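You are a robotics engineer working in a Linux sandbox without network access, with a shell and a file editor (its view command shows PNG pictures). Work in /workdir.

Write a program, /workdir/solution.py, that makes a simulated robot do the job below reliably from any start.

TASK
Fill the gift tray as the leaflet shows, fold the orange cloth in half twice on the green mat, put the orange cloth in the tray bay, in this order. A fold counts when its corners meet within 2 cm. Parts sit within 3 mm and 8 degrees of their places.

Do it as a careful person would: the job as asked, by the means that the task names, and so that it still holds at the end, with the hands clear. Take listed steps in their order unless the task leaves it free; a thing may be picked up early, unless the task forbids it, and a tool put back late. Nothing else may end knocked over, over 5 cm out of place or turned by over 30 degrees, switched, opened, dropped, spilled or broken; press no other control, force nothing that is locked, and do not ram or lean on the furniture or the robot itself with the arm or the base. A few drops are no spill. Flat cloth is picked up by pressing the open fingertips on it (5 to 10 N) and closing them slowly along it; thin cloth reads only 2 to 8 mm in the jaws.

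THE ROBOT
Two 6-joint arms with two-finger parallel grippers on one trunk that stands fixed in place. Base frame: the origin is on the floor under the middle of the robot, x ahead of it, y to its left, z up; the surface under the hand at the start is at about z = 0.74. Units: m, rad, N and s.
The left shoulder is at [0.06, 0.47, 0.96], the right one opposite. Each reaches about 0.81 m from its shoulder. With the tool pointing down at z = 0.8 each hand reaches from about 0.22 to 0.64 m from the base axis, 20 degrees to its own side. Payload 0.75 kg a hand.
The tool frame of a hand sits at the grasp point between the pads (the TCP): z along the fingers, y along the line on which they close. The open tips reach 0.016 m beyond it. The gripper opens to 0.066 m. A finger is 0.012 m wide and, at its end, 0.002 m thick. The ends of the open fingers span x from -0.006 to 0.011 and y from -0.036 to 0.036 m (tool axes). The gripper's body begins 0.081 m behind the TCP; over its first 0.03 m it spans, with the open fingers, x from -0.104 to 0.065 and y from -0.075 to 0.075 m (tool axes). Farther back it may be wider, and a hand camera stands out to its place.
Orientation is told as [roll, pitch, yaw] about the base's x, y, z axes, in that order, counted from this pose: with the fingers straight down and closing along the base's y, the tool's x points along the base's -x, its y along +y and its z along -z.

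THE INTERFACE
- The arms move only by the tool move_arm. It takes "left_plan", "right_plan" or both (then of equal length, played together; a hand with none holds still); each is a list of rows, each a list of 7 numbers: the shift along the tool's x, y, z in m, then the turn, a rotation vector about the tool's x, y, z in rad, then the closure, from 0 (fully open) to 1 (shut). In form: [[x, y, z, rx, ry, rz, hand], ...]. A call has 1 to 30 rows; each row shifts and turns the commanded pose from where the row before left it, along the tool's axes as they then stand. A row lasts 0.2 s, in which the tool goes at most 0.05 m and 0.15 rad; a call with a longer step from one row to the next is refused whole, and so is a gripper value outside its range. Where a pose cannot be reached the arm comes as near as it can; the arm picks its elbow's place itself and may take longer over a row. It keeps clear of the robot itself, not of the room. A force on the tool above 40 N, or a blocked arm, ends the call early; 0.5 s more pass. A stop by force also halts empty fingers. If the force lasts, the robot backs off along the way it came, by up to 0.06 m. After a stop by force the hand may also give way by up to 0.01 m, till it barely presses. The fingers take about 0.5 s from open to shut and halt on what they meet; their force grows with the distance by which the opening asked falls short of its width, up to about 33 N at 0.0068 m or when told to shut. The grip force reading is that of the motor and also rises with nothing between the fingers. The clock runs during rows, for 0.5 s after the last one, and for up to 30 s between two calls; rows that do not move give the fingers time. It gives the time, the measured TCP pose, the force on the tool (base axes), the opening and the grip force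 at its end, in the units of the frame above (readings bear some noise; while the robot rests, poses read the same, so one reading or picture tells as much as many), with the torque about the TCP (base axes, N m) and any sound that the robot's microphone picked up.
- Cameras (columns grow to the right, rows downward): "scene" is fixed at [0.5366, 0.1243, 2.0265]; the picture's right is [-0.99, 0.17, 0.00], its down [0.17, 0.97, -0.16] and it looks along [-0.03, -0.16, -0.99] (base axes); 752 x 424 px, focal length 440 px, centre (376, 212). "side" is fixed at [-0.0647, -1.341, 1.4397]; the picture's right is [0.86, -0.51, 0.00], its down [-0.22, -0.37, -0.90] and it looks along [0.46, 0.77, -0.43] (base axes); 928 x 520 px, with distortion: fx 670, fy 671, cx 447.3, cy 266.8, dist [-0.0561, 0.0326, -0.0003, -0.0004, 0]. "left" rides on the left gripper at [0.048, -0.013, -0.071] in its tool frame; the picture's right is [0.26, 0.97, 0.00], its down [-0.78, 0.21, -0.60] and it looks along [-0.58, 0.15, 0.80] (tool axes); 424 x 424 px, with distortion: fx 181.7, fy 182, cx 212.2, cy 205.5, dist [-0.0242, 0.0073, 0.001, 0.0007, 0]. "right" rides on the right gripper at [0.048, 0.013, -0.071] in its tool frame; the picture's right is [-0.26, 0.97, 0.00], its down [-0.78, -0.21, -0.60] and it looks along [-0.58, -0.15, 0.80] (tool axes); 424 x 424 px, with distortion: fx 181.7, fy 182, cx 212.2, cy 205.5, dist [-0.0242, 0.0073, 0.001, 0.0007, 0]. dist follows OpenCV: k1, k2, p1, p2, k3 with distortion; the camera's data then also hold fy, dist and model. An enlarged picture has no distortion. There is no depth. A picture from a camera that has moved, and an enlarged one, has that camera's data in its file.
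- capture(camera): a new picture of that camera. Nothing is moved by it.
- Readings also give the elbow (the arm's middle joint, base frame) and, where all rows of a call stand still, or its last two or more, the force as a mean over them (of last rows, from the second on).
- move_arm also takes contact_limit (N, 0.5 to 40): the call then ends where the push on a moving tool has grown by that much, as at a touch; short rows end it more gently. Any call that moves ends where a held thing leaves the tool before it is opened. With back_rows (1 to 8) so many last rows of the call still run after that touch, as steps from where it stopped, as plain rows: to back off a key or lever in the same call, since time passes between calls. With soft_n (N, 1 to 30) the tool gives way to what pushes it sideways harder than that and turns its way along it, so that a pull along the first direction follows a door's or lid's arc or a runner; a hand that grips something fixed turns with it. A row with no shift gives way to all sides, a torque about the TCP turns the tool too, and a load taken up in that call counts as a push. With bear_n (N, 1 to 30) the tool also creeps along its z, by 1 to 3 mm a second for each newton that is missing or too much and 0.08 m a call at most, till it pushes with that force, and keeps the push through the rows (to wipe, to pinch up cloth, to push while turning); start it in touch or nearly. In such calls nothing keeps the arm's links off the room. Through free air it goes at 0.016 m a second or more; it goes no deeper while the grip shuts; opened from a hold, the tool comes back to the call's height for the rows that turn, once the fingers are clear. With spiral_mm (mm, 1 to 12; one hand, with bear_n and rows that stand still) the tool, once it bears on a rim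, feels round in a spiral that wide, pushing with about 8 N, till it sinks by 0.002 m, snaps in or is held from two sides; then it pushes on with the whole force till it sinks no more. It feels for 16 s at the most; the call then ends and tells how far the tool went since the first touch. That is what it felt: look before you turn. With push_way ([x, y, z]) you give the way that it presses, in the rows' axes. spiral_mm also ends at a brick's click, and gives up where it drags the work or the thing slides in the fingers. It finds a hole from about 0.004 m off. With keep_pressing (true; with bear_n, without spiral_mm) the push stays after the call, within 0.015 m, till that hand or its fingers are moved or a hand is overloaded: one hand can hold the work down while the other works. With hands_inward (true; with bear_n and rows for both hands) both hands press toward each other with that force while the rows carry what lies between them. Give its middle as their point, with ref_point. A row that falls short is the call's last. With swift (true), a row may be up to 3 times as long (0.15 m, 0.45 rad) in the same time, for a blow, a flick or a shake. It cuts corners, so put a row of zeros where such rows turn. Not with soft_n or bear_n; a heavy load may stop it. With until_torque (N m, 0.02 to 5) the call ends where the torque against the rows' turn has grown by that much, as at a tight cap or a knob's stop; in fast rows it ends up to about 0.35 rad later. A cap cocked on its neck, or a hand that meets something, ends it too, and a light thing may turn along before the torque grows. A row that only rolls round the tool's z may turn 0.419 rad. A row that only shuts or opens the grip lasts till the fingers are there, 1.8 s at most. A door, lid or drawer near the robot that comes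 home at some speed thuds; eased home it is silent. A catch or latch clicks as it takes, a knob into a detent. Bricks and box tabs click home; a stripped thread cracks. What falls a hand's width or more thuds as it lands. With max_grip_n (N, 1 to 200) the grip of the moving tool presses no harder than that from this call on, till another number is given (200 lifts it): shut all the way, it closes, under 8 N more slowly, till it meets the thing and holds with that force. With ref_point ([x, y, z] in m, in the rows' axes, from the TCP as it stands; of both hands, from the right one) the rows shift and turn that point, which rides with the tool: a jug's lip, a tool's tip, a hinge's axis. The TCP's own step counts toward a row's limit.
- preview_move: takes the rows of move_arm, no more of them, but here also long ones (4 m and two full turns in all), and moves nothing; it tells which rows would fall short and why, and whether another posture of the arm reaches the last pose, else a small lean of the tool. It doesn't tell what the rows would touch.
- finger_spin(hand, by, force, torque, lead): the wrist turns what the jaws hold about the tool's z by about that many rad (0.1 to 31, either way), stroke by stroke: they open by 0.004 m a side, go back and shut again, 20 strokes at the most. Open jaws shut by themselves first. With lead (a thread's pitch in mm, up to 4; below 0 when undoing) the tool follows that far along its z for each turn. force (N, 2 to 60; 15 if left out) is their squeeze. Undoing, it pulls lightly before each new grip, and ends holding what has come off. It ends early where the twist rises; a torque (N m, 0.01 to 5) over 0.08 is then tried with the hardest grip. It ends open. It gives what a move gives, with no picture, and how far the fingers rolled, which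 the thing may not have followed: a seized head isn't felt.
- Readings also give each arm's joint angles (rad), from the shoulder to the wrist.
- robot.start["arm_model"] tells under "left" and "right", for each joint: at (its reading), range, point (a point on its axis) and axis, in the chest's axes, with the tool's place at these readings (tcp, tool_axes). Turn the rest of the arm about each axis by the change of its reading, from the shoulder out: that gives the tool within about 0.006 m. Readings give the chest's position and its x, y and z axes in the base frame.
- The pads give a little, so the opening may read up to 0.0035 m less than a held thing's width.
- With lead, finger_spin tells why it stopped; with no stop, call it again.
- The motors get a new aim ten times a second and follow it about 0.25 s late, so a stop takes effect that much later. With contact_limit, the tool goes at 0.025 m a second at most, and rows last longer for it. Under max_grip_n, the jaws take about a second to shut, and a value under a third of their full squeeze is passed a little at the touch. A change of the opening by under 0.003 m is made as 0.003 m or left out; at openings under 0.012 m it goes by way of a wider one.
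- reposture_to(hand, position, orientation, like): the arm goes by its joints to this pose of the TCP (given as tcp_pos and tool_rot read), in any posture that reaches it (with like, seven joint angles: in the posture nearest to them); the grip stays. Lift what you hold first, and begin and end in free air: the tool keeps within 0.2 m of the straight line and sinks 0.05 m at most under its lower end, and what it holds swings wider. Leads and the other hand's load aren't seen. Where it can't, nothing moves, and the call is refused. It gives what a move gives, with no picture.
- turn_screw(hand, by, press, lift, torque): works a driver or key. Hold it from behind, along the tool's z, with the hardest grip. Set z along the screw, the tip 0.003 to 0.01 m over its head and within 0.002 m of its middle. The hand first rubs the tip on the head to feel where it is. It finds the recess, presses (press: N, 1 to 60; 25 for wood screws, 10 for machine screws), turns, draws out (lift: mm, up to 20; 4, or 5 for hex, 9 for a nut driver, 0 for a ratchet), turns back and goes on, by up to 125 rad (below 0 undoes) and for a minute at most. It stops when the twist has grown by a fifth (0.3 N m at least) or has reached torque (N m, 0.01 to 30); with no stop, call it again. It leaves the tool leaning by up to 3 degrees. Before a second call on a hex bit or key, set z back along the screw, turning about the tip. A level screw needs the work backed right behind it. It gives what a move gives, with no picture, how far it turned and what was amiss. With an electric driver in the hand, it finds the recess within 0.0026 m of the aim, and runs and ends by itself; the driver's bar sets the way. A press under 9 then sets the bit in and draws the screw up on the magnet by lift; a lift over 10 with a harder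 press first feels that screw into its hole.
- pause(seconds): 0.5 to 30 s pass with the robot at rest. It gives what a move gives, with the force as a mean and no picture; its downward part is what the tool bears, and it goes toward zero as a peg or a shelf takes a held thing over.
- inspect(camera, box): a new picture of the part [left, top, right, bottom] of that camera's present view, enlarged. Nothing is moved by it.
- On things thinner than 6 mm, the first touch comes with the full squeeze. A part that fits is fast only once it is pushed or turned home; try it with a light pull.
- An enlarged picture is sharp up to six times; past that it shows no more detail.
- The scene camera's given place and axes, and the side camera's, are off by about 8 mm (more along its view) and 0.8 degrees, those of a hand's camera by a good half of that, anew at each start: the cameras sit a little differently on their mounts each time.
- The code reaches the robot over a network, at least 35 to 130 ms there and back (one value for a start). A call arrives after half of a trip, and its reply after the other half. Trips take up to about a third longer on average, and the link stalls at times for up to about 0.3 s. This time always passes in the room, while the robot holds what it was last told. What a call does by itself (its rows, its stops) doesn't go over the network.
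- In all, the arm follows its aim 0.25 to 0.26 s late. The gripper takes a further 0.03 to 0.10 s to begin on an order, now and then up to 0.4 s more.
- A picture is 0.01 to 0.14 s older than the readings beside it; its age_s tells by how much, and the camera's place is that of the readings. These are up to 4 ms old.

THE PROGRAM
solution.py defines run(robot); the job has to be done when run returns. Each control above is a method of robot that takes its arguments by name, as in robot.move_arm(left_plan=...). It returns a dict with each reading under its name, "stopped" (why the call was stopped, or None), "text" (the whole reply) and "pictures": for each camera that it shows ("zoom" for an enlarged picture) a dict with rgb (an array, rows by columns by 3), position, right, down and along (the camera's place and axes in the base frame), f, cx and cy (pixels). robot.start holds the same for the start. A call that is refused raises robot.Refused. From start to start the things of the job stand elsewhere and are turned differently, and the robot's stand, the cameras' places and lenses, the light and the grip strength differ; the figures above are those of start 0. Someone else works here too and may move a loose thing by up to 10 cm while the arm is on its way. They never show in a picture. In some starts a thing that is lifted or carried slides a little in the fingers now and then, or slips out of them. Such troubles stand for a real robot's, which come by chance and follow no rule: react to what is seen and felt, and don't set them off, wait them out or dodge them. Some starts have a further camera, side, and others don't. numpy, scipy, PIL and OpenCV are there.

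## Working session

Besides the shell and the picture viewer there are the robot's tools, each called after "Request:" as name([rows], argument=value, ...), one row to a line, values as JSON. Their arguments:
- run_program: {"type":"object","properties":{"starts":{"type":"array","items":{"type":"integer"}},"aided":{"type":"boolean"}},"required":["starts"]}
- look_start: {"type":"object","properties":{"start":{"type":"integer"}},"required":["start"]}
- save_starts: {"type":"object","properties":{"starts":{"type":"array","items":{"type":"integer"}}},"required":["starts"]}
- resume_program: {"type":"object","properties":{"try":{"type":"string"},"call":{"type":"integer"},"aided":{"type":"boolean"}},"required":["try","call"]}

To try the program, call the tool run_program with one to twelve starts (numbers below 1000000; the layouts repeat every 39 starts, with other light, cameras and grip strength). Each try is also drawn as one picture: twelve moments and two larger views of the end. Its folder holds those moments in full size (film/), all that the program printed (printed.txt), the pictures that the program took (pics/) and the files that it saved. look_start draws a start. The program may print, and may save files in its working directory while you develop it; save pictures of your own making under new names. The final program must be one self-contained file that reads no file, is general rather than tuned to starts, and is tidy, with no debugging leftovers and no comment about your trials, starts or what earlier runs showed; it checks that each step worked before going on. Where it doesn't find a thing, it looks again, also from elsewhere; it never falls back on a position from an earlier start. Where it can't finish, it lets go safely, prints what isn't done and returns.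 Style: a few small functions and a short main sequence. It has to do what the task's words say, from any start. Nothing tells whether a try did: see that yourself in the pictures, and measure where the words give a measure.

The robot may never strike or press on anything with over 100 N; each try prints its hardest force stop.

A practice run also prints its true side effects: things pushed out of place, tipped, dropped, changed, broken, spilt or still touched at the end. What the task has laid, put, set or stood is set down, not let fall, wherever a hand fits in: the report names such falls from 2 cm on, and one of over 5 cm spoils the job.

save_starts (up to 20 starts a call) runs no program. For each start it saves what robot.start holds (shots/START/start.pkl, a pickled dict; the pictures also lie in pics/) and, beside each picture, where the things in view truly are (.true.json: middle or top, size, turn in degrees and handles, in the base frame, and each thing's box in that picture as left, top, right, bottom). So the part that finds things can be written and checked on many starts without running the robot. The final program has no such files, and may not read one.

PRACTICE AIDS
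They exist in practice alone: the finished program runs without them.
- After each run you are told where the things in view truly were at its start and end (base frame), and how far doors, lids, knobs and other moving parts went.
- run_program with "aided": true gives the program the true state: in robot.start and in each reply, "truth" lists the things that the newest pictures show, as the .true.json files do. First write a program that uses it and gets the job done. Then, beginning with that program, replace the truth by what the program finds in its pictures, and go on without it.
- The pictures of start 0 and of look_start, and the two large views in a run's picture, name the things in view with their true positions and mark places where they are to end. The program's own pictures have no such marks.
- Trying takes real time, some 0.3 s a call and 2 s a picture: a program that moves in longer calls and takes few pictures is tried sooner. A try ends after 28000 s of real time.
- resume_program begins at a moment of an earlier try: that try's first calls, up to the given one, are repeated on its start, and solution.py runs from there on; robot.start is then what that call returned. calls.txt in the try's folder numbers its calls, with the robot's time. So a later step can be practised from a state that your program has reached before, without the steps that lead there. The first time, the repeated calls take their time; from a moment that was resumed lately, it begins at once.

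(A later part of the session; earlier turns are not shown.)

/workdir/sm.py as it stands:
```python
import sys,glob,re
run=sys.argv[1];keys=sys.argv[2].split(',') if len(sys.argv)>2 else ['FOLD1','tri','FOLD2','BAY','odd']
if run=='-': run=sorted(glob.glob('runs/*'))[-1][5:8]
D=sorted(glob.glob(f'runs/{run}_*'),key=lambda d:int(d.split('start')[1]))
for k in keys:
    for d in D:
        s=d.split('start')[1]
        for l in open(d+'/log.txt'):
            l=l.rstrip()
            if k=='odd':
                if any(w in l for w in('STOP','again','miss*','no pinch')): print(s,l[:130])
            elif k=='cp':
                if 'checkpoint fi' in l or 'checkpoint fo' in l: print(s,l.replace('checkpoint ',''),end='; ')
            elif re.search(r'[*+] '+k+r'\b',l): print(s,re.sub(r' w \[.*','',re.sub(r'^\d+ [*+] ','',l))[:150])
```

Request:
run_program(starts=[0,1,9,11,13,14,16,18,19,22,23,25], aided=true)

```text
start 0: the program ran to its end; ended at 414 s after 259 calls; force stops 0; side effects: none; picture: runs/167_start0/film.png
truly, at the start (base frame, m): incense stand middle [0.468, -0.21, 0.757], turned -124.0 degrees; blue powder jar middle [0.315, -0.227, 0.765], turned -81.0 degrees; brass bell middle [0.558, -0.192, 0.779], turned -79.0 degrees; green powder jar middle [0.501, -0.125, 0.765], turned -156.0 degrees; brass candlestick middle [0.375, -0.098, 0.763], turned -52.0 degrees; white candle middle [0.251, -0.197, 0.765], turned 13.0 degrees; stubby incense stick middle [0.426, -0.217, 0.758], turned 46.0 degrees; orange cloth middle [0.4, 0.147, 0.742], its own corners [[0.238, 0.32, 0.74], [0.222, -0.01, 0.74], [0.561, -0.027, 0.74], [0.578, 0.303, 0.74]], 100% lying open; green mat top [0.547, -0.08, 0.74], turned -90.0 degrees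; tray bay top [0.365, -0.385, 0.745], turned -90.0 degrees; red-lined gift tray middle [0.396, -0.385, 0.752], turned -90.0 degrees
truly, at the end (base frame, m): incense stand middle [0.513, -0.291, 0.769], turned -172.0 degrees; blue powder jar middle [0.513, -0.331, 0.777], turned -81.0 degrees; brass bell middle [0.513, -0.382, 0.791], turned -79.0 degrees; green powder jar middle [0.513, -0.431, 0.777], turned -156.0 degrees; brass candlestick middle [0.512, -0.478, 0.775], turned -53.0 degrees; white candle middle [0.512, -0.478, 0.807], turned 103.0 degrees; stubby incense stick middle [0.514, -0.29, 0.792], turned 49.0 degrees; orange cloth middle [0.372, -0.38, 0.751], its own corners [[0.301, -0.307, 0.745], [0.308, -0.3, 0.745], [0.307, -0.31, 0.747], [0.318, -0.299, 0.745]], 20% lying open; green mat top [0.547, -0.08, 0.74], turned -90.0 degrees; tray bay top [0.365, -0.385, 0.745], turned -90.0 degrees; gold parcel middle [0.337, -0.775, 0.757], turned -85.0 degrees; wick packet middle [0.447, -0.775, 0.755], turned -93.0 degrees; floor fan vanes middle [0.447, 0.785, 0.99], turned to 0.0 degrees (shut 0.0, open 180.0); red-lined gift tray middle [0.396, -0.385, 0.752], turned -90.0 degrees; teal box lid flap middle [0.412, -0.883, 0.741], turned to 0.0 degrees (shut 90.0, open 0.0)
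truly, parts that move: floor fan vanes turns from 0 (shut) to 180 (open) degrees: 0 at the start, 0 to 0 on the way, 0 at the end; teal box lid flap turns from 90 (shut) to 0 (open) degrees: 0 at the start, 0 to 0 on the way, 0 at the end

start 1: the program ran to its end; ended at 507 s after 333 calls; force stops 0; side effects: none; picture: runs/167_start1/film.png
truly, at the start (base frame, m): incense stand middle [0.493, -0.096, 0.757], turned 58.0 degrees; blue powder jar middle [0.398, -0.11, 0.765], turned -89.0 degrees; brass bell middle [0.353, -0.034, 0.779], turned 152.0 degrees; green powder jar middle [0.579, -0.018, 0.765], turned -121.0 degrees; brass candlestick middle [0.477, -0.012, 0.763], turned -71.0 degrees; white candle middle [0.261, -0.127, 0.765], turned -165.0 degrees; stubby incense stick middle [0.26, -0.024, 0.758], turned -95.0 degrees; orange cloth middle [0.484, 0.206, 0.742], its own corners [[0.321, 0.377, 0.74], [0.307, 0.048, 0.74], [0.647, 0.033, 0.74], [0.661, 0.363, 0.74]], 100% lying open; green mat top [0.547, 0.02, 0.74], turned -90.0 degrees; tray bay top [0.365, -0.285, 0.745], turned -90.0 degrees; red-lined gift tray middle [0.396, -0.285, 0.752], turned -90.0 degrees
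truly, at the end (base frame, m): incense stand middle [0.512, -0.192, 0.769], turned 55.0 degrees; blue powder jar middle [0.511, -0.233, 0.777], turned -95.0 degrees; brass bell middle [0.511, -0.284, 0.791], turned 151.0 degrees; green powder jar middle [0.51, -0.332, 0.777], turned 148.0 degrees; brass candlestick middle [0.512, -0.378, 0.775], turned -58.0 degrees; white candle middle [0.512, -0.377, 0.807], turned -168.0 degrees; stubby incense stick middle [0.511, -0.192, 0.792], turned -102.0 degrees; orange cloth middle [0.379, -0.284, 0.75], its own corners [[0.307, -0.206, 0.745], [0.324, -0.205, 0.751], [0.325, -0.197, 0.75], [0.327, -0.208, 0.745]], 21% lying open; green mat top [0.547, 0.02, 0.74], turned -90.0 degrees; tray bay top [0.364, -0.285, 0.745], turned -90.0 degrees; gold parcel middle [0.337, -0.675, 0.757], turned -85.0 degrees; wick packet middle [0.447, -0.675, 0.755], turned -93.0 degrees; teal box lid flap middle [0.412, -0.783, 0.741], turned to 0.0 degrees (shut 90.0, open 0.0); teal box left lid wing middle [0.276, -0.896, 0.741], turned to 0.0 degrees (shut 90.0, open 0.0); teal box lid middle [0.412, -0.899, 0.741], turned to 0.0 degrees (shut 90.0, open 0.0)
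truly, parts that move: teal box lid flap turns from 90 (shut) to 0 (open) degrees: 0 at the start, 0 to 0 on the way, 0 at the end; teal box left lid wing turns from 90 (shut) to 0 (open) degrees: 0 at the start, 0 to 0 on the way, 0 at the end; teal box lid turns from 90 (shut) to 0 (open) degrees: 0 at the start, 0 to 0 on the way, 0 at the end

start 9: the program ran to its end; ended at 405 s after 260 calls; force stops 0; side effects: none; picture: runs/167_start9/film.png
truly, at the start (base frame, m): incense stand middle [0.58, -0.033, 0.757], turned -73.0 degrees; blue powder jar middle [0.407, -0.023, 0.765], turned 120.0 degrees; brass bell middle [0.573, -0.104, 0.779], turned -113.0 degrees; green powder jar middle [0.348, -0.104, 0.765], turned 22.0 degrees; brass candlestick middle [0.46, -0.109, 0.763], turned -20.0 degrees; white candle middle [0.259, -0.095, 0.765], turned 56.0 degrees; stubby incense stick middle [0.532, -0.038, 0.758], turned -101.0 degrees; orange cloth middle [0.429, 0.229, 0.742], its own corners [[0.226, 0.35, 0.74], [0.301, 0.029, 0.74], [0.633, 0.106, 0.74], [0.557, 0.428, 0.74]], 100% lying open; green mat top [0.547, 0.02, 0.74], turned -90.0 degrees; tray bay top [0.365, -0.285, 0.745], turned -90.0 degrees; red-lined gift tray middle [0.396, -0.285, 0.752], turned -90.0 degrees; leaflet middle [0.752, -0.15, 0.873], turned -84.0 degrees
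truly, at the end (base frame, m): incense stand middle [0.513, -0.191, 0.769], turned -147.0 degrees; blue powder jar middle [0.511, -0.233, 0.777], turned 120.0 degrees; brass bell middle [0.512, -0.282, 0.791], turned 125.0 degrees; green powder jar middle [0.513, -0.331, 0.777], turned 22.0 degrees; brass candlestick middle [0.513, -0.377, 0.775], turned -20.0 degrees; white candle middle [0.513, -0.377, 0.807], turned 146.0 degrees; stubby incense stick middle [0.512, -0.192, 0.792], turned 168.0 degrees; orange cloth middle [0.375, -0.284, 0.75], its own corners [[0.298, -0.209, 0.745], [0.305, -0.212, 0.753], [0.305, -0.218, 0.759], [0.322, -0.198, 0.745]], 20% lying open; green mat top [0.547, 0.02, 0.74], turned -90.0 degrees; tray bay top [0.365, -0.285, 0.745], turned -90.0 degrees; gold parcel middle [0.337, -0.675, 0.757], turned -85.0 degrees; wick packet middle [0.447, -0.675, 0.755], turned -93.0 degrees; teal box lid flap middle [0.412, -0.783, 0.741], turned to 0.0 degrees (shut 90.0, open 0.0); teal box left lid wing middle [0.275, -0.896, 0.741], turned to 0.0 degrees (shut 90.0, open 0.0); teal box lid middle [0.412, -0.9, 0.741], turned to 0.0 degrees (shut 90.0, open 0.0)
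truly, parts that move: teal box lid flap turns from 90 (shut) to 0 (open) degrees: 0 at the start, 0 to 0 on the way, 0 at the end; teal box left lid wing turns from 90 (shut) to 0 (open) degrees: 0 at the start, 0 to 0 on the way, 0 at the end; teal box lid turns from 90 (shut) to 0 (open) degrees: 0 at the start, 0 to 0 on the way, 0 at the end
Not done: the cloth does not lie in the bay

start 11: the program ran to its end; ended at 452 s after 276 calls; force stops 0; side effects: none; picture: runs/167_start11/film.png
truly, at the start (base frame, m): incense stand middle [0.62, -0.087, 0.757], turned -108.0 degrees; blue powder jar middle [0.3, -0.13, 0.765], turned 100.0 degrees; brass bell middle [0.538, -0.169, 0.779], turned 63.0 degrees; green powder jar middle [0.324, -0.194, 0.765], turned 10.0 degrees; brass candlestick middle [0.454, -0.22, 0.763], turned 96.0 degrees; white candle middle [0.49, -0.103, 0.765], turned -101.0 degrees; stubby incense stick middle [0.591, -0.135, 0.758], turned -67.0 degrees; orange cloth middle [0.433, 0.137, 0.742], its own corners [[0.223, 0.247, 0.74], [0.316, -0.069, 0.74], [0.643, 0.026, 0.74], [0.55, 0.343, 0.74]], 100% lying open; green mat top [0.547, -0.08, 0.74], turned -90.0 degrees; tray bay top [0.365, -0.385, 0.745], turned -90.0 degrees; red-lined gift tray middle [0.396, -0.385, 0.752], turned -90.0 degrees; leaflet middle [0.77, -0.23, 0.873], turned -87.0 degrees
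truly, at the end (base frame, m): incense stand middle [0.512, -0.291, 0.769], turned 103.0 degrees; blue powder jar middle [0.513, -0.331, 0.777], turned 100.0 degrees; brass bell middle [0.511, -0.382, 0.791], turned 63.0 degrees; green powder jar middle [0.513, -0.431, 0.777], turned 10.0 degrees; brass candlestick middle [0.512, -0.477, 0.775], turned 96.0 degrees; white candle middle [0.512, -0.477, 0.807], turned -101.0 degrees; stubby incense stick middle [0.512, -0.291, 0.792], turned -169.0 degrees; orange cloth middle [0.374, -0.384, 0.75], its own corners [[0.319, -0.307, 0.746], [0.314, -0.31, 0.746], [0.307, -0.315, 0.745], [0.318, -0.311, 0.745]], 18% lying open; green mat top [0.547, -0.08, 0.74], turned -90.0 degrees; tray bay top [0.365, -0.385, 0.745], turned -90.0 degrees; gold parcel middle [0.337, -0.775, 0.757], turned -85.0 degrees; wick packet middle [0.447, -0.775, 0.755], turned -93.0 degrees; red-lined gift tray middle [0.396, -0.385, 0.752], turned -90.0 degrees; floor fan vanes middle [0.447, 0.785, 0.99], turned to 0.0 degrees (shut 0.0, open 180.0); teal box lid flap middle [0.412, -0.883, 0.741], turned to 0.0 degrees (shut 90.0, open 0.0)
truly, parts that move: floor fan vanes turns from 0 (shut) to 180 (open) degrees: 0 at the start, 0 to 0 on the way, 0 at the end; teal box lid flap turns from 90 (shut) to 0 (open) degrees: 0 at the start, 0 to 0 on the way, 0 at the end

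start 13: the program ran to its end; ended at 402 s after 268 calls; force stops 0; side effects: none; picture: runs/167_start13/film.png
truly, at the start (base frame, m): incense stand middle [0.277, -0.192, 0.757], turned 1.0 degrees; blue powder jar middle [0.357, -0.191, 0.765], turned 112.0 degrees; brass bell middle [0.58, -0.113, 0.779], turned 8.0 degrees; green powder jar middle [0.468, -0.143, 0.765], turned 134.0 degrees; brass candlestick middle [0.452, -0.204, 0.763], turned -104.0 degrees; white candle middle [0.334, -0.13, 0.765], turned -80.0 degrees; stubby incense stick middle [0.569, -0.223, 0.758], turned -69.0 degrees; orange cloth middle [0.431, 0.154, 0.742], its own corners [[0.245, 0.3, 0.74], [0.278, -0.027, 0.74], [0.617, 0.006, 0.74], [0.583, 0.335, 0.74]], 100% lying open; green mat top [0.547, -0.08, 0.74], turned -90.0 degrees; tray bay top [0.365, -0.385, 0.745], turned -90.0 degrees; red-lined gift tray middle [0.396, -0.385, 0.752], turned -90.0 degrees; leaflet middle [0.759, -0.236, 0.873], turned -82.0 degrees
truly, at the end (base frame, m): incense stand middle [0.513, -0.29, 0.769], turned 1.0 degrees; blue powder jar middle [0.513, -0.332, 0.777], turned 105.0 degrees; brass bell middle [0.512, -0.383, 0.791], turned -82.0 degrees; green powder jar middle [0.512, -0.431, 0.777], turned 134.0 degrees; brass candlestick middle [0.512, -0.477, 0.775], turned -104.0 degrees; white candle middle [0.512, -0.477, 0.807], turned -80.0 degrees; stubby incense stick middle [0.514, -0.29, 0.792], turned -54.0 degrees; orange cloth middle [0.372, -0.384, 0.749], its own corners [[0.326, -0.295, 0.746], [0.333, -0.3, 0.754], [0.336, -0.302, 0.749], [0.336, -0.298, 0.745]], 23% lying open; green mat top [0.547, -0.08, 0.74], turned -90.0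 degrees; tray bay top [0.365, -0.385, 0.745], turned -90.0 degrees; gold parcel middle [0.337, -0.775, 0.757], turned -85.0 degrees; wick packet middle [0.447, -0.775, 0.755], turned -93.0 degrees; red-lined gift tray middle [0.396, -0.385, 0.752], turned -90.0 degrees; floor fan vanes middle [0.447, 0.785, 0.99], turned to 0.0 degrees (shut 0.0, open 180.0); teal box lid flap middle [0.412, -0.883, 0.741], turned to 0.0 degrees (shut 90.0, open 0.0)
truly, parts that move: floor fan vanes turns from 0 (shut) to 180 (open) degrees: 0 at the start, 0 to 0 on the way, 0 at the end; teal box lid flap turns from 90 (shut) to 0 (open) degrees: 0 at the start, 0 to 0 on the way, 0 at the end

start 14: the program ran to its end; ended at 415 s after 279 calls; force stops 0; side effects: none; picture: runs/167_start14/film.png
truly, at the start (base frame, m): incense stand middle [0.557, -0.151, 0.757], turned -87.0 degrees; blue powder jar middle [0.608, -0.222, 0.765], turned -95.0 degrees; brass bell middle [0.494, -0.182, 0.779], turned 132.0 degrees; green powder jar middle [0.618, -0.113, 0.765], turned 53.0 degrees; brass candlestick middle [0.364, -0.153, 0.763], turned 109.0 degrees; white candle middle [0.414, -0.104, 0.765], turned -138.0 degrees; stubby incense stick middle [0.431, -0.199, 0.758], turned 160.0 degrees; orange cloth middle [0.413, 0.159, 0.742], its own corners [[0.227, 0.305, 0.74], [0.261, -0.023, 0.74], [0.599, 0.012, 0.74], [0.565, 0.34, 0.74]], 100% lying open; green mat top [0.547, -0.08, 0.74], turned -90.0 degrees; tray bay top [0.365, -0.385, 0.745], turned -90.0 degrees; red-lined gift tray middle [0.396, -0.385, 0.752], turned -90.0 degrees; leaflet middle [0.799, -0.246, 0.873], turned -90.0 degrees
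truly, at the end (base frame, m): incense stand middle [0.514, -0.291, 0.769], turned -57.0 degrees; blue powder jar middle [0.512, -0.333, 0.777], turned -155.0 degrees; brass bell middle [0.513, -0.382, 0.791], turned 132.0 degrees; green powder jar middle [0.513, -0.431, 0.777], turned 113.0 degrees; brass candlestick middle [0.512, -0.476, 0.775], turned 109.0 degrees; white candle middle [0.513, -0.476, 0.807], turned -139.0 degrees; stubby incense stick middle [0.514, -0.29, 0.792], turned 162.0 degrees; orange cloth middle [0.388, 0.084, 0.752], its own corners [[0.334, 0.188, 0.74], [0.34, 0.193, 0.743], [0.291, -0.012, 0.743], [0.354, 0.195, 0.74]], 26% lying open; green mat top [0.547, -0.08, 0.74], turned -90.0 degrees; tray bay top [0.365, -0.385, 0.745], turned -90.0 degrees; gold parcel middle [0.337, -0.775, 0.757], turned -85.0 degrees; wick packet middle [0.447, -0.775, 0.755], turned -93.0 degrees; floor fan vanes middle [0.447, 0.785, 0.99], turned to 0.0 degrees (shut 0.0, open 180.0); red-lined gift tray middle [0.396, -0.385, 0.752], turned -90.0 degrees; teal box lid flap middle [0.412, -0.883, 0.741], turned to 0.0 degrees (shut 90.0, open 0.0)
truly, parts that move: floor fan vanes turns from 0 (shut) to 180 (open) degrees: 0 at the start, 0 to 0 on the way, 0 at the end; teal box lid flap turns from 90 (shut) to 0 (open) degrees: 0 at the start, 0 to 0 on the way, 0 at the end
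Not done: the cloth does not lie folded twice

start 16: the program ran to its end; ended at 415 s after 273 calls; force stops 0; side effects: none; picture: runs/167_start16/film.png
truly, at the start (base frame, m): incense stand middle [0.435, 0.005, 0.757], turned 19.0 degrees; blue powder jar middle [0.38, -0.052, 0.765], turned -39.0 degrees; brass bell middle [0.481, -0.104, 0.779], turned -53.0 degrees; green powder jar middle [0.547, -0.015, 0.765], turned -46.0 degrees; brass candlestick middle [0.306, -0.022, 0.763], turned -83.0 degrees; white candle middle [0.238, -0.02, 0.765], turned 129.0 degrees; stubby incense stick middle [0.274, -0.094, 0.758], turned -152.0 degrees; orange cloth middle [0.434, 0.256, 0.742], its own corners [[0.285, 0.439, 0.74], [0.245, 0.112, 0.74], [0.583, 0.071, 0.74], [0.622, 0.399, 0.74]], 100% lying open; green mat top [0.547, 0.02, 0.74], turned -90.0 degrees; tray bay top [0.365, -0.285, 0.745], turned -90.0 degrees; red-lined gift tray middle [0.396, -0.285, 0.752], turned -90.0 degrees
truly, at the end (base frame, m): incense stand middle [0.512, -0.191, 0.769], turned 28.0 degrees; blue powder jar middle [0.512, -0.231, 0.777], turned -39.0 degrees; brass bell middle [0.511, -0.282, 0.791], turned -54.0 degrees; green powder jar middle [0.513, -0.331, 0.777], turned -1.0 degrees; brass candlestick middle [0.512, -0.377, 0.775], turned -83.0 degrees; white candle middle [0.512, -0.376, 0.807], turned -142.0 degrees; stubby incense stick middle [0.513, -0.191, 0.792], turned -148.0 degrees; orange cloth middle [0.383, -0.289, 0.749], its own corners [[0.334, -0.199, 0.746], [0.32, -0.206, 0.747], [0.322, -0.199, 0.746], [0.323, -0.204, 0.746]], 20% lying open; green mat top [0.547, 0.02, 0.74], turned -90.0 degrees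; tray bay top [0.365, -0.285, 0.745], turned -90.0 degrees; gold parcel middle [0.337, -0.675, 0.757], turned -85.0 degrees; wick packet middle [0.447, -0.675, 0.755], turned -93.0 degrees; teal box lid flap middle [0.412, -0.783, 0.741], turned to 0.0 degrees (shut 90.0, open 0.0); teal box left lid wing middle [0.275, -0.896, 0.741], turned to 0.0 degrees (shut 90.0, open 0.0); teal box lid middle [0.412, -0.9, 0.741], turned to 0.0 degrees (shut 90.0, open 0.0)
truly, parts that move: teal box lid flap turns from 90 (shut) to 0 (open) degrees: 0 at the start, 0 to 0 on the way, 0 at the end; teal box left lid wing turns from 90 (shut) to 0 (open) degrees: 0 at the start, 0 to 0 on the way, 0 at the end; teal box lid turns from 90 (shut) to 0 (open) degrees: 0 at the start, 0 to 0 on the way, 0 at the end

start 18: the program ran to its end; ended at 420 s after 279 calls; force stops 0; side effects: none; picture: runs/167_start18/film.png
truly, at the start (base frame, m): incense stand middle [0.471, -0.095, 0.757], turned 76.0 degrees; blue powder jar middle [0.525, -0.133, 0.765], turned -95.0 degrees; brass bell middle [0.646, -0.222, 0.779], turned 169.0 degrees; green powder jar middle [0.572, -0.208, 0.765], turned -113.0 degrees; brass candlestick middle [0.391, -0.149, 0.763], turned -123.0 degrees; white candle middle [0.471, -0.194, 0.765], turned 178.0 degrees; stubby incense stick middle [0.52, -0.211, 0.758], turned 60.0 degrees; orange cloth middle [0.438, 0.14, 0.742], its own corners [[0.284, 0.32, 0.74], [0.253, -0.008, 0.74], [0.591, -0.042, 0.74], [0.623, 0.288, 0.74]], 100% lying open; green mat top [0.547, -0.08, 0.74], turned -90.0 degrees; tray bay top [0.365, -0.385, 0.745], turned -90.0 degrees; red-lined gift tray middle [0.396, -0.385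, 0.752], turned -90.0 degrees
truly, at the end (base frame, m): incense stand middle [0.513, -0.291, 0.769], turned 79.0 degrees; blue powder jar middle [0.512, -0.333, 0.777], turned -101.0 degrees; brass bell middle [0.512, -0.383, 0.791], turned 78.0 degrees; green powder jar middle [0.513, -0.431, 0.777], turned -157.0 degrees; brass candlestick middle [0.513, -0.477, 0.775], turned -123.0 degrees; white candle middle [0.513, -0.476, 0.807], turned 159.0 degrees; stubby incense stick middle [0.514, -0.291, 0.792], turned 46.0 degrees; orange cloth middle [0.374, -0.381, 0.749], its own corners [[0.325, -0.291, 0.746], [0.309, -0.304, 0.745], [0.312, -0.291, 0.745], [0.319, -0.299, 0.745]], 22% lying open; green mat top [0.547, -0.08, 0.74], turned -90.0 degrees; tray bay top [0.365, -0.385, 0.745], turned -90.0 degrees; gold parcel middle [0.337, -0.775, 0.757], turned -85.0 degrees; wick packet middle [0.447, -0.775, 0.755], turned -93.0 degrees; floor fan vanes middle [0.447, 0.785, 0.99], turned to 0.0 degrees (shut 0.0, open 180.0); red-lined gift tray middle [0.396, -0.385, 0.752], turned -90.0 degrees; teal box lid flap middle [0.412, -0.883, 0.741], turned to 0.0 degrees (shut 90.0, open 0.0)
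truly, parts that move: floor fan vanes turns from 0 (shut) to 180 (open) degrees: 0 at the start, 0 to 0 on the way, 0 at the end; teal box lid flap turns from 90 (shut) to 0 (open) degrees: 0 at the start, 0 to 0 on the way, 0 at the end
Not done: the cloth does not lie in the bay

start 19: the program ran to its end; ended at 396 s after 281 calls; force stops 0; side effects: none; picture: runs/167_start19/film.png
truly, at the start (base frame, m): incense stand middle [0.342, -0.14, 0.757], turned 102.0 degrees; blue powder jar middle [0.361, -0.213, 0.765], turned 73.0 degrees; brass bell middle [0.572, -0.184, 0.779], turned 65.0 degrees; green powder jar middle [0.588, -0.286, 0.765], turned 86.0 degrees; brass candlestick middle [0.397, -0.097, 0.763], turned -49.0 degrees; white candle middle [0.499, -0.12, 0.765], turned -63.0 degrees; stubby incense stick middle [0.46, -0.157, 0.758], turned 124.0 degrees; orange cloth middle [0.402, 0.143, 0.742], its own corners [[0.211, 0.282, 0.74], [0.256, -0.044, 0.74], [0.593, 0.002, 0.74], [0.548, 0.329, 0.74]], 100% lying open; green mat top [0.547, -0.08, 0.74], turned -90.0 degrees; tray bay top [0.365, -0.385, 0.745], turned -90.0 degrees; red-lined gift tray middle [0.396, -0.385, 0.752], turned -90.0 degrees; leaflet middle [0.761, -0.159, 0.873], turned -91.0 degrees
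truly, at the end (base frame, m): incense stand middle [0.513, -0.291, 0.769], turned 101.0 degrees; blue powder jar middle [0.512, -0.333, 0.777], turned 74.0 degrees; brass bell middle [0.512, -0.382, 0.791], turned 95.0 degrees; green powder jar middle [0.512, -0.432, 0.777], turned 27.0 degrees; brass candlestick middle [0.513, -0.477, 0.775], turned -50.0 degrees; white candle middle [0.514, -0.476, 0.807], turned -62.0 degrees; stubby incense stick middle [0.514, -0.291, 0.792], turned 124.0 degrees; orange cloth middle [0.412, 0.047, 0.743], its own corners [[0.323, 0.207, 0.741], [0.366, -0.124, 0.74], [0.364, -0.116, 0.74], [0.33, 0.212, 0.74]], 40% lying open; green mat top [0.547, -0.08, 0.74], turned -90.0 degrees; tray bay top [0.365, -0.385, 0.745], turned -90.0 degrees; red-lined gift tray middle [0.396, -0.385, 0.752], turned -90.0 degrees; gold parcel middle [0.337, -0.775, 0.757], turned -85.0 degrees; wick packet middle [0.447, -0.775, 0.755], turned -93.0 degrees
truly, parts that move: floor fan vanes turns from 0 (shut) to 180 (open) degrees: 0 at the start, 0 to 0 on the way, 0 at the end; teal box lid flap turns from 90 (shut) to 0 (open) degrees: 0 at the start, 0 to 0 on the way, 0 at the end
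Not done: the doubled cloth's corner could not be taken

start 22: the program ran to its end; ended at 448 s after 289 calls; force stops 0; side effects: none; picture: runs/167_start22/film.png
truly, at the start (base frame, m): incense stand middle [0.281, -0.125, 0.757], turned -70.0 degrees; blue powder jar middle [0.389, -0.201, 0.765], turned 70.0 degrees; brass bell middle [0.513, -0.108, 0.779], turned -5.0 degrees; green powder jar middle [0.516, -0.212, 0.765], turned -89.0 degrees; brass candlestick middle [0.32, -0.209, 0.763], turned 64.0 degrees; white candle middle [0.395, -0.149, 0.765], turned 39.0 degrees; stubby incense stick middle [0.566, -0.187, 0.758], turned 164.0 degrees; orange cloth middle [0.458, 0.154, 0.742], its own corners [[0.253, 0.271, 0.74], [0.334, -0.048, 0.74], [0.664, 0.035, 0.74], [0.582, 0.355, 0.74]], 100% lying open; green mat top [0.547, -0.08, 0.74], turned -90.0 degrees; tray bay top [0.365, -0.385, 0.745], turned -90.0 degrees; red-lined gift tray middle [0.396, -0.385, 0.752], turned -90.0 degrees; leaflet middle [0.743, -0.3, 0.873], turned -74.0 degrees
truly, at the end (base frame, m): incense stand middle [0.512, -0.291, 0.769], turned -74.0 degrees; blue powder jar middle [0.512, -0.332, 0.777], turned 70.0 degrees; brass bell middle [0.513, -0.382, 0.791], turned -12.0 degrees; green powder jar middle [0.513, -0.431, 0.777], turned -90.0 degrees; brass candlestick middle [0.513, -0.477, 0.775], turned 63.0 degrees; white candle middle [0.513, -0.477, 0.807], turned 37.0 degrees; stubby incense stick middle [0.512, -0.292, 0.792], turned 77.0 degrees; orange cloth middle [0.373, -0.374, 0.751], its own corners [[0.324, -0.278, 0.746], [0.314, -0.291, 0.745], [0.306, -0.294, 0.745], [0.315, -0.29, 0.745]], 22% lying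 open; green mat top [0.547, -0.08, 0.74], turned -90.0 degrees; tray bay top [0.365, -0.385, 0.745], turned -90.0 degrees; gold parcel middle [0.337, -0.775, 0.757], turned -85.0 degrees; wick packet middle [0.447, -0.775, 0.755], turned -93.0 degrees; red-lined gift tray middle [0.396, -0.385, 0.752], turned -90.0 degrees; floor fan vanes middle [0.447, 0.785, 0.99], turned to 0.0 degrees (shut 0.0, open 180.0); teal box lid flap middle [0.412, -0.883, 0.741], turned to 0.0 degrees (shut 90.0, open 0.0)
truly, parts that move: floor fan vanes turns from 0 (shut) to 180 (open) degrees: 0 at the start, 0 to 0 on the way, 0 at the end; teal box lid flap turns from 90 (shut) to 0 (open) degrees: 0 at the start, 0 to 0 on the way, 0 at the end

start 23: the program ran to its end; ended at 395 s after 265 calls; force stops 0; side effects: none; picture: runs/167_start23/film.png
truly, at the start (base frame, m): incense stand middle [0.413, 0.004, 0.757], turned 39.0 degrees; blue powder jar middle [0.369, -0.059, 0.765], turned 48.0 degrees; brass bell middle [0.544, -0.05, 0.779], turned 88.0 degrees; green powder jar middle [0.603, -0.204, 0.765], turned 78.0 degrees; brass candlestick middle [0.243, -0.092, 0.763], turned -125.0 degrees; white candle middle [0.47, -0.085, 0.765], turned 63.0 degrees; stubby incense stick middle [0.477, -0.135, 0.758], turned -83.0 degrees; orange cloth middle [0.424, 0.258, 0.742], its own corners [[0.282, 0.447, 0.74], [0.23, 0.122, 0.74], [0.565, 0.067, 0.74], [0.618, 0.393, 0.74]], 100% lying open; green mat top [0.547, 0.02, 0.74], turned -90.0 degrees; tray bay top [0.365, -0.285, 0.745], turned -90.0 degrees; red-lined gift tray middle [0.396, -0.285, 0.752], turned -90.0 degrees; leaflet middle [0.778, -0.233, 0.873], turned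 -92.0 degrees
truly, at the end (base frame, m): incense stand middle [0.513, -0.191, 0.769], turned 39.0 degrees; blue powder jar middle [0.511, -0.232, 0.777], turned 48.0 degrees; brass bell middle [0.512, -0.282, 0.791], turned -16.0 degrees; green powder jar middle [0.513, -0.331, 0.777], turned 138.0 degrees; brass candlestick middle [0.512, -0.376, 0.775], turned -50.0 degrees; white candle middle [0.511, -0.376, 0.807], turned 60.0 degrees; stubby incense stick middle [0.512, -0.19, 0.792], turned -80.0 degrees; orange cloth middle [0.373, -0.281, 0.749], its own corners [[0.323, -0.195, 0.745], [0.33, -0.182, 0.745], [0.324, -0.191, 0.746], [0.334, -0.197, 0.745]], 21% lying open; green mat top [0.547, 0.02, 0.74], turned -90.0 degrees; tray bay top [0.365, -0.285, 0.745], turned -90.0 degrees; gold parcel middle [0.337, -0.675, 0.757], turned -85.0 degrees; wick packet middle [0.447, -0.675, 0.755], turned -93.0 degrees; teal box lid flap middle [0.412, -0.783, 0.741], turned to 0.0 degrees (shut 90.0, open 0.0); teal box left lid wing middle [0.275, -0.896, 0.741], turned to 0.0 degrees (shut 90.0, open 0.0); teal box lid middle [0.412, -0.9, 0.741], turned to 0.0 degrees (shut 90.0, open 0.0)
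truly, parts that move: teal box lid flap turns from 90 (shut) to 0 (open) degrees: 0 at the start, 0 to 0 on the way, 0 at the end; teal box left lid wing turns from 90 (shut) to 0 (open) degrees: 0 at the start, 0 to 0 on the way, 0 at the end; teal box lid turns from 90 (shut) to 0 (open) degrees: 0 at the start, 0 to 0 on the way, 0 at the end

start 25: the program ran to its end; ended at 463 s after 292 calls; force stops 0; side effects: none; picture: runs/167_start25/film.png
truly, at the start (base frame, m): incense stand middle [0.476, -0.135, 0.757], turned 20.0 degrees; blue powder jar middle [0.397, -0.103, 0.765], turned 176.0 degrees; brass bell middle [0.465, -0.196, 0.779], turned -109.0 degrees; green powder jar middle [0.535, -0.096, 0.765], turned -78.0 degrees; brass candlestick middle [0.289, -0.103, 0.763], turned 17.0 degrees; white candle middle [0.305, -0.194, 0.765], turned 124.0 degrees; stubby incense stick middle [0.34, -0.106, 0.758], turned -100.0 degrees; orange cloth middle [0.396, 0.109, 0.742], its own corners [[0.211, 0.257, 0.74], [0.242, -0.071, 0.74], [0.581, -0.041, 0.74], [0.55, 0.289, 0.74]], 100% lying open; green mat top [0.547, -0.08, 0.74], turned -90.0 degrees; tray bay top [0.365, -0.385, 0.745], turned -90.0 degrees; red-lined gift tray middle [0.396, -0.385, 0.752], turned -90.0 degrees; leaflet middle [0.746, -0.224, 0.873], turned -92.0 degrees
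truly, at the end (base frame, m): incense stand middle [0.512, -0.292, 0.769], turned 21.0 degrees; blue powder jar middle [0.512, -0.332, 0.777], turned 172.0 degrees; brass bell middle [0.513, -0.382, 0.791], turned -108.0 degrees; green powder jar middle [0.513, -0.431, 0.777], turned -62.0 degrees; brass candlestick middle [0.513, -0.477, 0.775], turned 15.0 degrees; white candle middle [0.514, -0.477, 0.807], turned 123.0 degrees; stubby incense stick middle [0.512, -0.292, 0.792], turned -101.0 degrees; orange cloth middle [0.376, -0.389, 0.752], its own corners [[0.341, -0.285, 0.745], [0.37, -0.301, 0.755], [0.409, -0.488, 0.752], [0.36, -0.281, 0.745]], 20% lying open; green mat top [0.547, -0.08, 0.74], turned -90.0 degrees; tray bay top [0.365, -0.385, 0.745], turned -90.0 degrees; gold parcel middle [0.337, -0.775, 0.757], turned -85.0 degrees; wick packet middle [0.447, -0.775, 0.755], turned -93.0 degrees; floor fan vanes middle [0.447, 0.785, 0.99], turned to 0.0 degrees (shut 0.0, open 180.0); red-lined gift tray middle [0.396, -0.385, 0.752], turned -90.0 degrees; teal box lid flap middle [0.412, -0.883, 0.741], turned to 0.0 degrees (shut 90.0, open 0.0)
truly, parts that move: floor fan vanes turns from 0 (shut) to 180 (open) degrees: 0 at the start, 0 to 0 on the way, 0 at the end; teal box lid flap turns from 90 (shut) to 0 (open) degrees: 0 at the start, 0 to 0 on the way, 0 at the end
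```

```bash
cd /workdir; python3 sm.py - FOLD1,tri,shut,turned,out,FOLD2,laid,BAY | sed 's/ open .*//' | cut -c1-100
```

```text
0 FOLD1 0.295 right (319,-30,1) (-2,5,1) left (305,308,0) (2,4,0)
1 FOLD1 0.288 right (306,-28,1) (-1,5,1) left (294,308,1) (-10,1,1)
9 FOLD1 0.290 right (320,-30,1) (2,1,1) left (304,308,1) (-1,-1,1)
11 FOLD1 0.292 right (328,-34,1) (6,10,1) left (305,302,1) (14,8,1)
13 FOLD1 0.288 right (306,-28,0) (3,0,0) left (304,310,0) (-8,-1,0)
14 FOLD1 0.291 right (313,-24,1) (6,1,1) left (308,312,0) (-3,-2,0)
16 FOLD1 0.292 right (304,-25,1) (-1,12,1) left (303,313,1) (14,10,1)
18 FOLD1 0.295 right (318,-30,1) (1,7,1) left (301,309,1) (8,6,1)
19 FOLD1 0.294 right (304,-25,1) (-3,6,1) left (296,312,1) (-2,2,1)
22 FOLD1 0.292 right (319,-36,1) (-2,6,1) left (298,303,1) (7,6,0)
23 FOLD1 0.289 right (312,-22,1) (5,-1,1) left (308,316,1) (-8,0,1)
25 FOLD1 0.296 right (338,-28,0) (-3,5,0) left (334,306,1) (-1,4,1)
0 tri 3 (-7,2,3) C2 (360,-127,10) C1 (-3,-2,1)
1 tri 3 (3,3,0) C2 (350,-115,12) C1 (-7,0,-3)
9 tri 2 (-6,-5,10) C2 (355,-107,8) C1 (-1,-7,3)
11 tri 2 (4,7,14) C2 (363,-126,18) C1 (4,6,-1)
13 tri 2 (3,-3,16) C2 (346,-118,3) C1 (1,-2,2)
14 tri 2 (-5,-6,24) C2 (357,-113,2) C1 (3,-7,5)
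14 tri 2 (1,-10,17) C2 (359,-115,2) C1 (3,-8,9)
16 tri 2 (-4,5,9) C2 (345,-121,18) C1 (-5,8,-5)
18 tri 2 (-2,0,1) C2 (346,-122,22) C1 (-1,3,-2)
19 tri 3 (4,0,4) C2 (349,-110,1) C1 (-5,0,0)
19 tri 2 (3,-6,11) C2 (360,-114,0) C1 (-2,-5,1)
19 tri 2 (5,-7,4) C2 (363,-115,3) C1 (-1,-7,0)
19 tri 2 (6,-9,5) C2 (365,-116,4) C1 (-1,-8,0)
22 tri 2 (-6,2,4) C2 (349,-128,22) C1 (-3,5,-3)
23 tri 2 (1,-7,6) C2 (342,-106,9) C1 (1,-7,2)
25 tri 3 (-11,7,11) C2 (388,-118,0) C1 (-13,1,4)
25 tri 3 (-12,7,8) C2 (405,-123,4) C1 (-12,0,-1)
0 shut tip (371,-117,23) C1 (-11,-8,18) C2 (-9,-3,12) C3 (339,204) C0 (-2,-1,0) [0.0016, 0.0016]
1 shut tip (376,-100,19) C1 (-22,-8,7) C2 (-19,-12,6) C3 (335,208) C0 (-13,-4,-1) [0.0017, 0.0017]
9 shut tip (368,-102,25) C1 (-7,-8,12) C2 (-5,-1,6) C3 (342,215) C0 (-4,-5,0) [0.0017, 0.0017]
11 shut tip (411,-89,26) C1 (-20,-6,4) C2 (-21,-4,4) C3 (333,204) C0 (10,1,-2) [0.0018, 0.0016]
13 shut tip (369,-112,28) C1 (-7,-3,-1) C2 (-3,0,-8) C3 (346,215) C0 (-8,0,0) [0.0019, 0.0019]
14 shut tip (367,-110,30) C1 (-6,-11,-23) C2 (-9,-4,-28) C3 (340,216) C0 (-12,-11,1) [0.0, 0.0016]
14 shut tip (377,-116,27) C1 (-13,4,12) C2 (-18,-1,-24) C3 (341,215) C0 (-13,-10,0) [0.0017, 0.0016]
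16 shut tip (358,-106,33) C1 (-15,1,13) C2 (-12,-7,12) C3 (336,212) C0 (12,4,1) [0.0018, 0.0016]
18 shut tip (363,-113,31) C1 (-13,2,13) C2 (-11,-2,12) C3 (342,210) C0 (7,4,1) [0.0016, 0.0016]
19 shut tip (370,-103,16) C1 (-24,-8,-15) C2 (-21,-8,-15) C3 (331,216) C0 (-7,-6,1) [0.0, 0.0016]
19 shut tip (380,-113,21) C1 (-18,-8,-21) C2 (-17,-2,-21) C3 (331,216) C0 (-7,-6,1) [0.0, 0.0016]
19 shut tip (386,-114,16) C1 (-20,-9,-16) C2 (-19,-2,-16) C3 (330,215) C0 (-7,-5,1) [0.0, 0.0016]
19 shut tip (388,-118,19) C1 (-17,-7,-17) C2 (-18,0,-16) C3 (330,212) C0 (-7,-4,1) [0.0, 0.0016]
22 shut tip (361,-118,33) C1 (-11,4,10) C2 (-9,-3,10) C3 (332,205) C0 (6,5,0) [0.0016, 0.0016]
23 shut tip (372,-102,26) C1 (-14,-9,18) C2 (-14,-2,11) C3 (353,220) C0 (-10,-5,1) [0.0016, 0.0016]
25 shut tip (394,-102,18) C1 (-11,-18,-18) C2 (-2,-17,-18) C3 (350,207) C0 (-6,-6,-1) [0.0, 0.0019]
25 shut tip (409,-106,15) C1 (-2,-8,-4) C2 (-11,-19,-10) C3 (350,203) C0 (-5,-4,0) [0.0019, 0.0019]
0 turned C3 (336,169,0) (-8,0,0) (-3,-2,23) (1,-5,20) max 23
1 turned C3 (327,161,0) (-19,1,0) (-8,0,16) (-5,6,13) max 19
9 turned C3 (335,163,0) (-16,-3,4) (-7,-3,18) (-2,-7,14) max 19
11 turned C3 (327,139,0) (7,5,1) (3,-7,21) (4,-5,20) max 23
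13 turned C3 (352,181,0) (-7,3,1) (4,1,9) (9,-1,4) max 16
14 turned C3 (354,195,0) (-20,-8,0) (-14,-9,21) (-63,-208,4) max 217
16 turned C3 (328,174,0) (13,9,1) (0,-4,22) (4,9,19) max 27
18 turned C3 (337,175,0) (8,7,0) (1,-6,22) (3,2,20) max 26
22 turned C3 (336,174,2) (9,10,-2) (3,-6,18) (5,5,16) max 26
23 turned C3 (346,169,0) (-8,2,1) (-10,5,24) (-4,2,21) max 26
25 turned C3 (357,153,8) (-18,-11,-3) (4,-13,2) (114,-185,-8) max 218
0 out C3 (335,169,0) (-7,0,0) (-10,0,1) (-8,-9,6) max 13
1 out C3 (325,160,0) (-19,1,0) (-11,-1,7) (-8,6,9) max 19
9 out C3 (335,163,0) (-16,-4,0) (-16,-6,4) (-15,-12,10) max 21
11 out C3 (326,138,0) (6,5,1) (-6,-5,4) (-7,-7,7) max 18
13 out C3 (352,181,0) (-7,3,1) (2,-1,6) (5,-3,4) max 13
14 out C3 (354,195,0) (-20,-7,0) (-13,-1,6) (-63,-207,3) max 216
16 out C3 (328,174,0) (13,9,1) (-3,-5,14) (-1,6,12) max 24
18 out C3 (337,175,0) (8,8,1) (-1,-8,22) (0,4,22) max 27
22 out C3 (336,174,1) (9,9,0) (-4,-8,11) (-2,2,10) max 24
23 out C3 (346,169,0) (-7,2,1) (-17,7,0) (-12,3,13) max 18
25 out C3 (357,153,7) (-18,-11,-4) (9,-14,4) (112,-187,-7) max 218
0 FOLD2 C3 (335,169,0) (-7,0,0) (-8,1,1) (-7,-11,2) max 13
1 FOLD2 C3 (326,159,0) (-20,1,0) (-11,-2,6) (-9,5,4) max 20
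9 FOLD2 C3 (334,163,0) (-16,-5,0) (-16,-7,1) (-16,-13,9) max 22
11 FOLD2 C3 (327,139,0) (5,5,1) (-6,-4,0) (-8,-8,0) max 18
13 FOLD2 C3 (352,182,0) (-7,3,1) (0,-1,7) (4,-3,4) max 12
14 FOLD2 C3 (354,195,0) (-20,-7,0) (-14,-2,3) (-63,-207,3) max 216
16 FOLD2 C3 (328,174,0) (13,9,1) (-5,-4,2) (-3,5,0) max 22
18 FOLD2 C3 (337,175,0) (9,8,1) (-8,-9,0) (-5,4,1) max 24
22 FOLD2 C3 (336,174,0) (9,9,1) (-4,-7,2) (-4,1,0) max 20
23 FOLD2 C3 (346,169,0) (-7,2,1) (-14,11,0) (-12,3,1) max 17
25 FOLD2 C3 (357,154,0) (-18,-11,0) (10,-14,11) (109,-190,0) max 219
0 laid C3 (318,-299,5) (-16,-8,0) (-9,-1,0) (-10,-10,2) max 17
1 laid C3 (327,-208,5) (-20,1,0) (-3,3,6) (-2,11,5) max 21
9 laid C3 (322,-198,5) (-24,-11,0) (-16,-14,8) (-17,-20,13) max 29
11 laid C3 (319,-311,5) (1,4,1) (-4,2,1) (-10,-3,1) max 13
13 laid C3 (336,-299,5) (-10,4,1) (-3,-1,10) (0,-3,4) max 12
16 laid C3 (323,-204,6) (11,5,0) (-3,-2,1) (-1,6,1) max 15
18 laid C3 (319,-299,5) (6,8,1) (-10,-5,0) (-7,8,0) max 20
22 laid C3 (320,-289,5) (8,11,2) (-3,-2,0) (-12,-5,0) max 25
23 laid C3 (334,-197,5) (-11,2,0) (-3,15,0) (-9,7,1) max 15
25 laid C3 (360,-281,5) (-19,-5,0) (11,-20,10) (49,-207,7) max 213
0 BAY C3 (318,-299,5) (-17,-8,0) (-10,-1,0) (-11,-11,2) max 18
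1 BAY C3 (327,-208,5) (-20,2,0) (-3,3,6) (-2,11,5) max 20
11 BAY C3 (318,-311,5) (1,4,1) (-4,1,1) (-11,-4,0) max 14
13 BAY C3 (336,-298,5) (-10,3,1) (-3,-2,9) (0,-4,4) max 12
16 BAY C3 (323,-204,6) (11,5,0) (-3,-2,1) (-1,5,0) max 15
22 BAY C3 (315,-290,5) (9,12,1) (-1,-1,0) (-9,-4,0) max 24
23 BAY C3 (334,-197,5) (-11,2,0) (-4,15,0) (-10,6,1) max 15
25 BAY C3 (360,-281,5) (-19,-4,0) (10,-20,10) (49,-207,7) max 214
```

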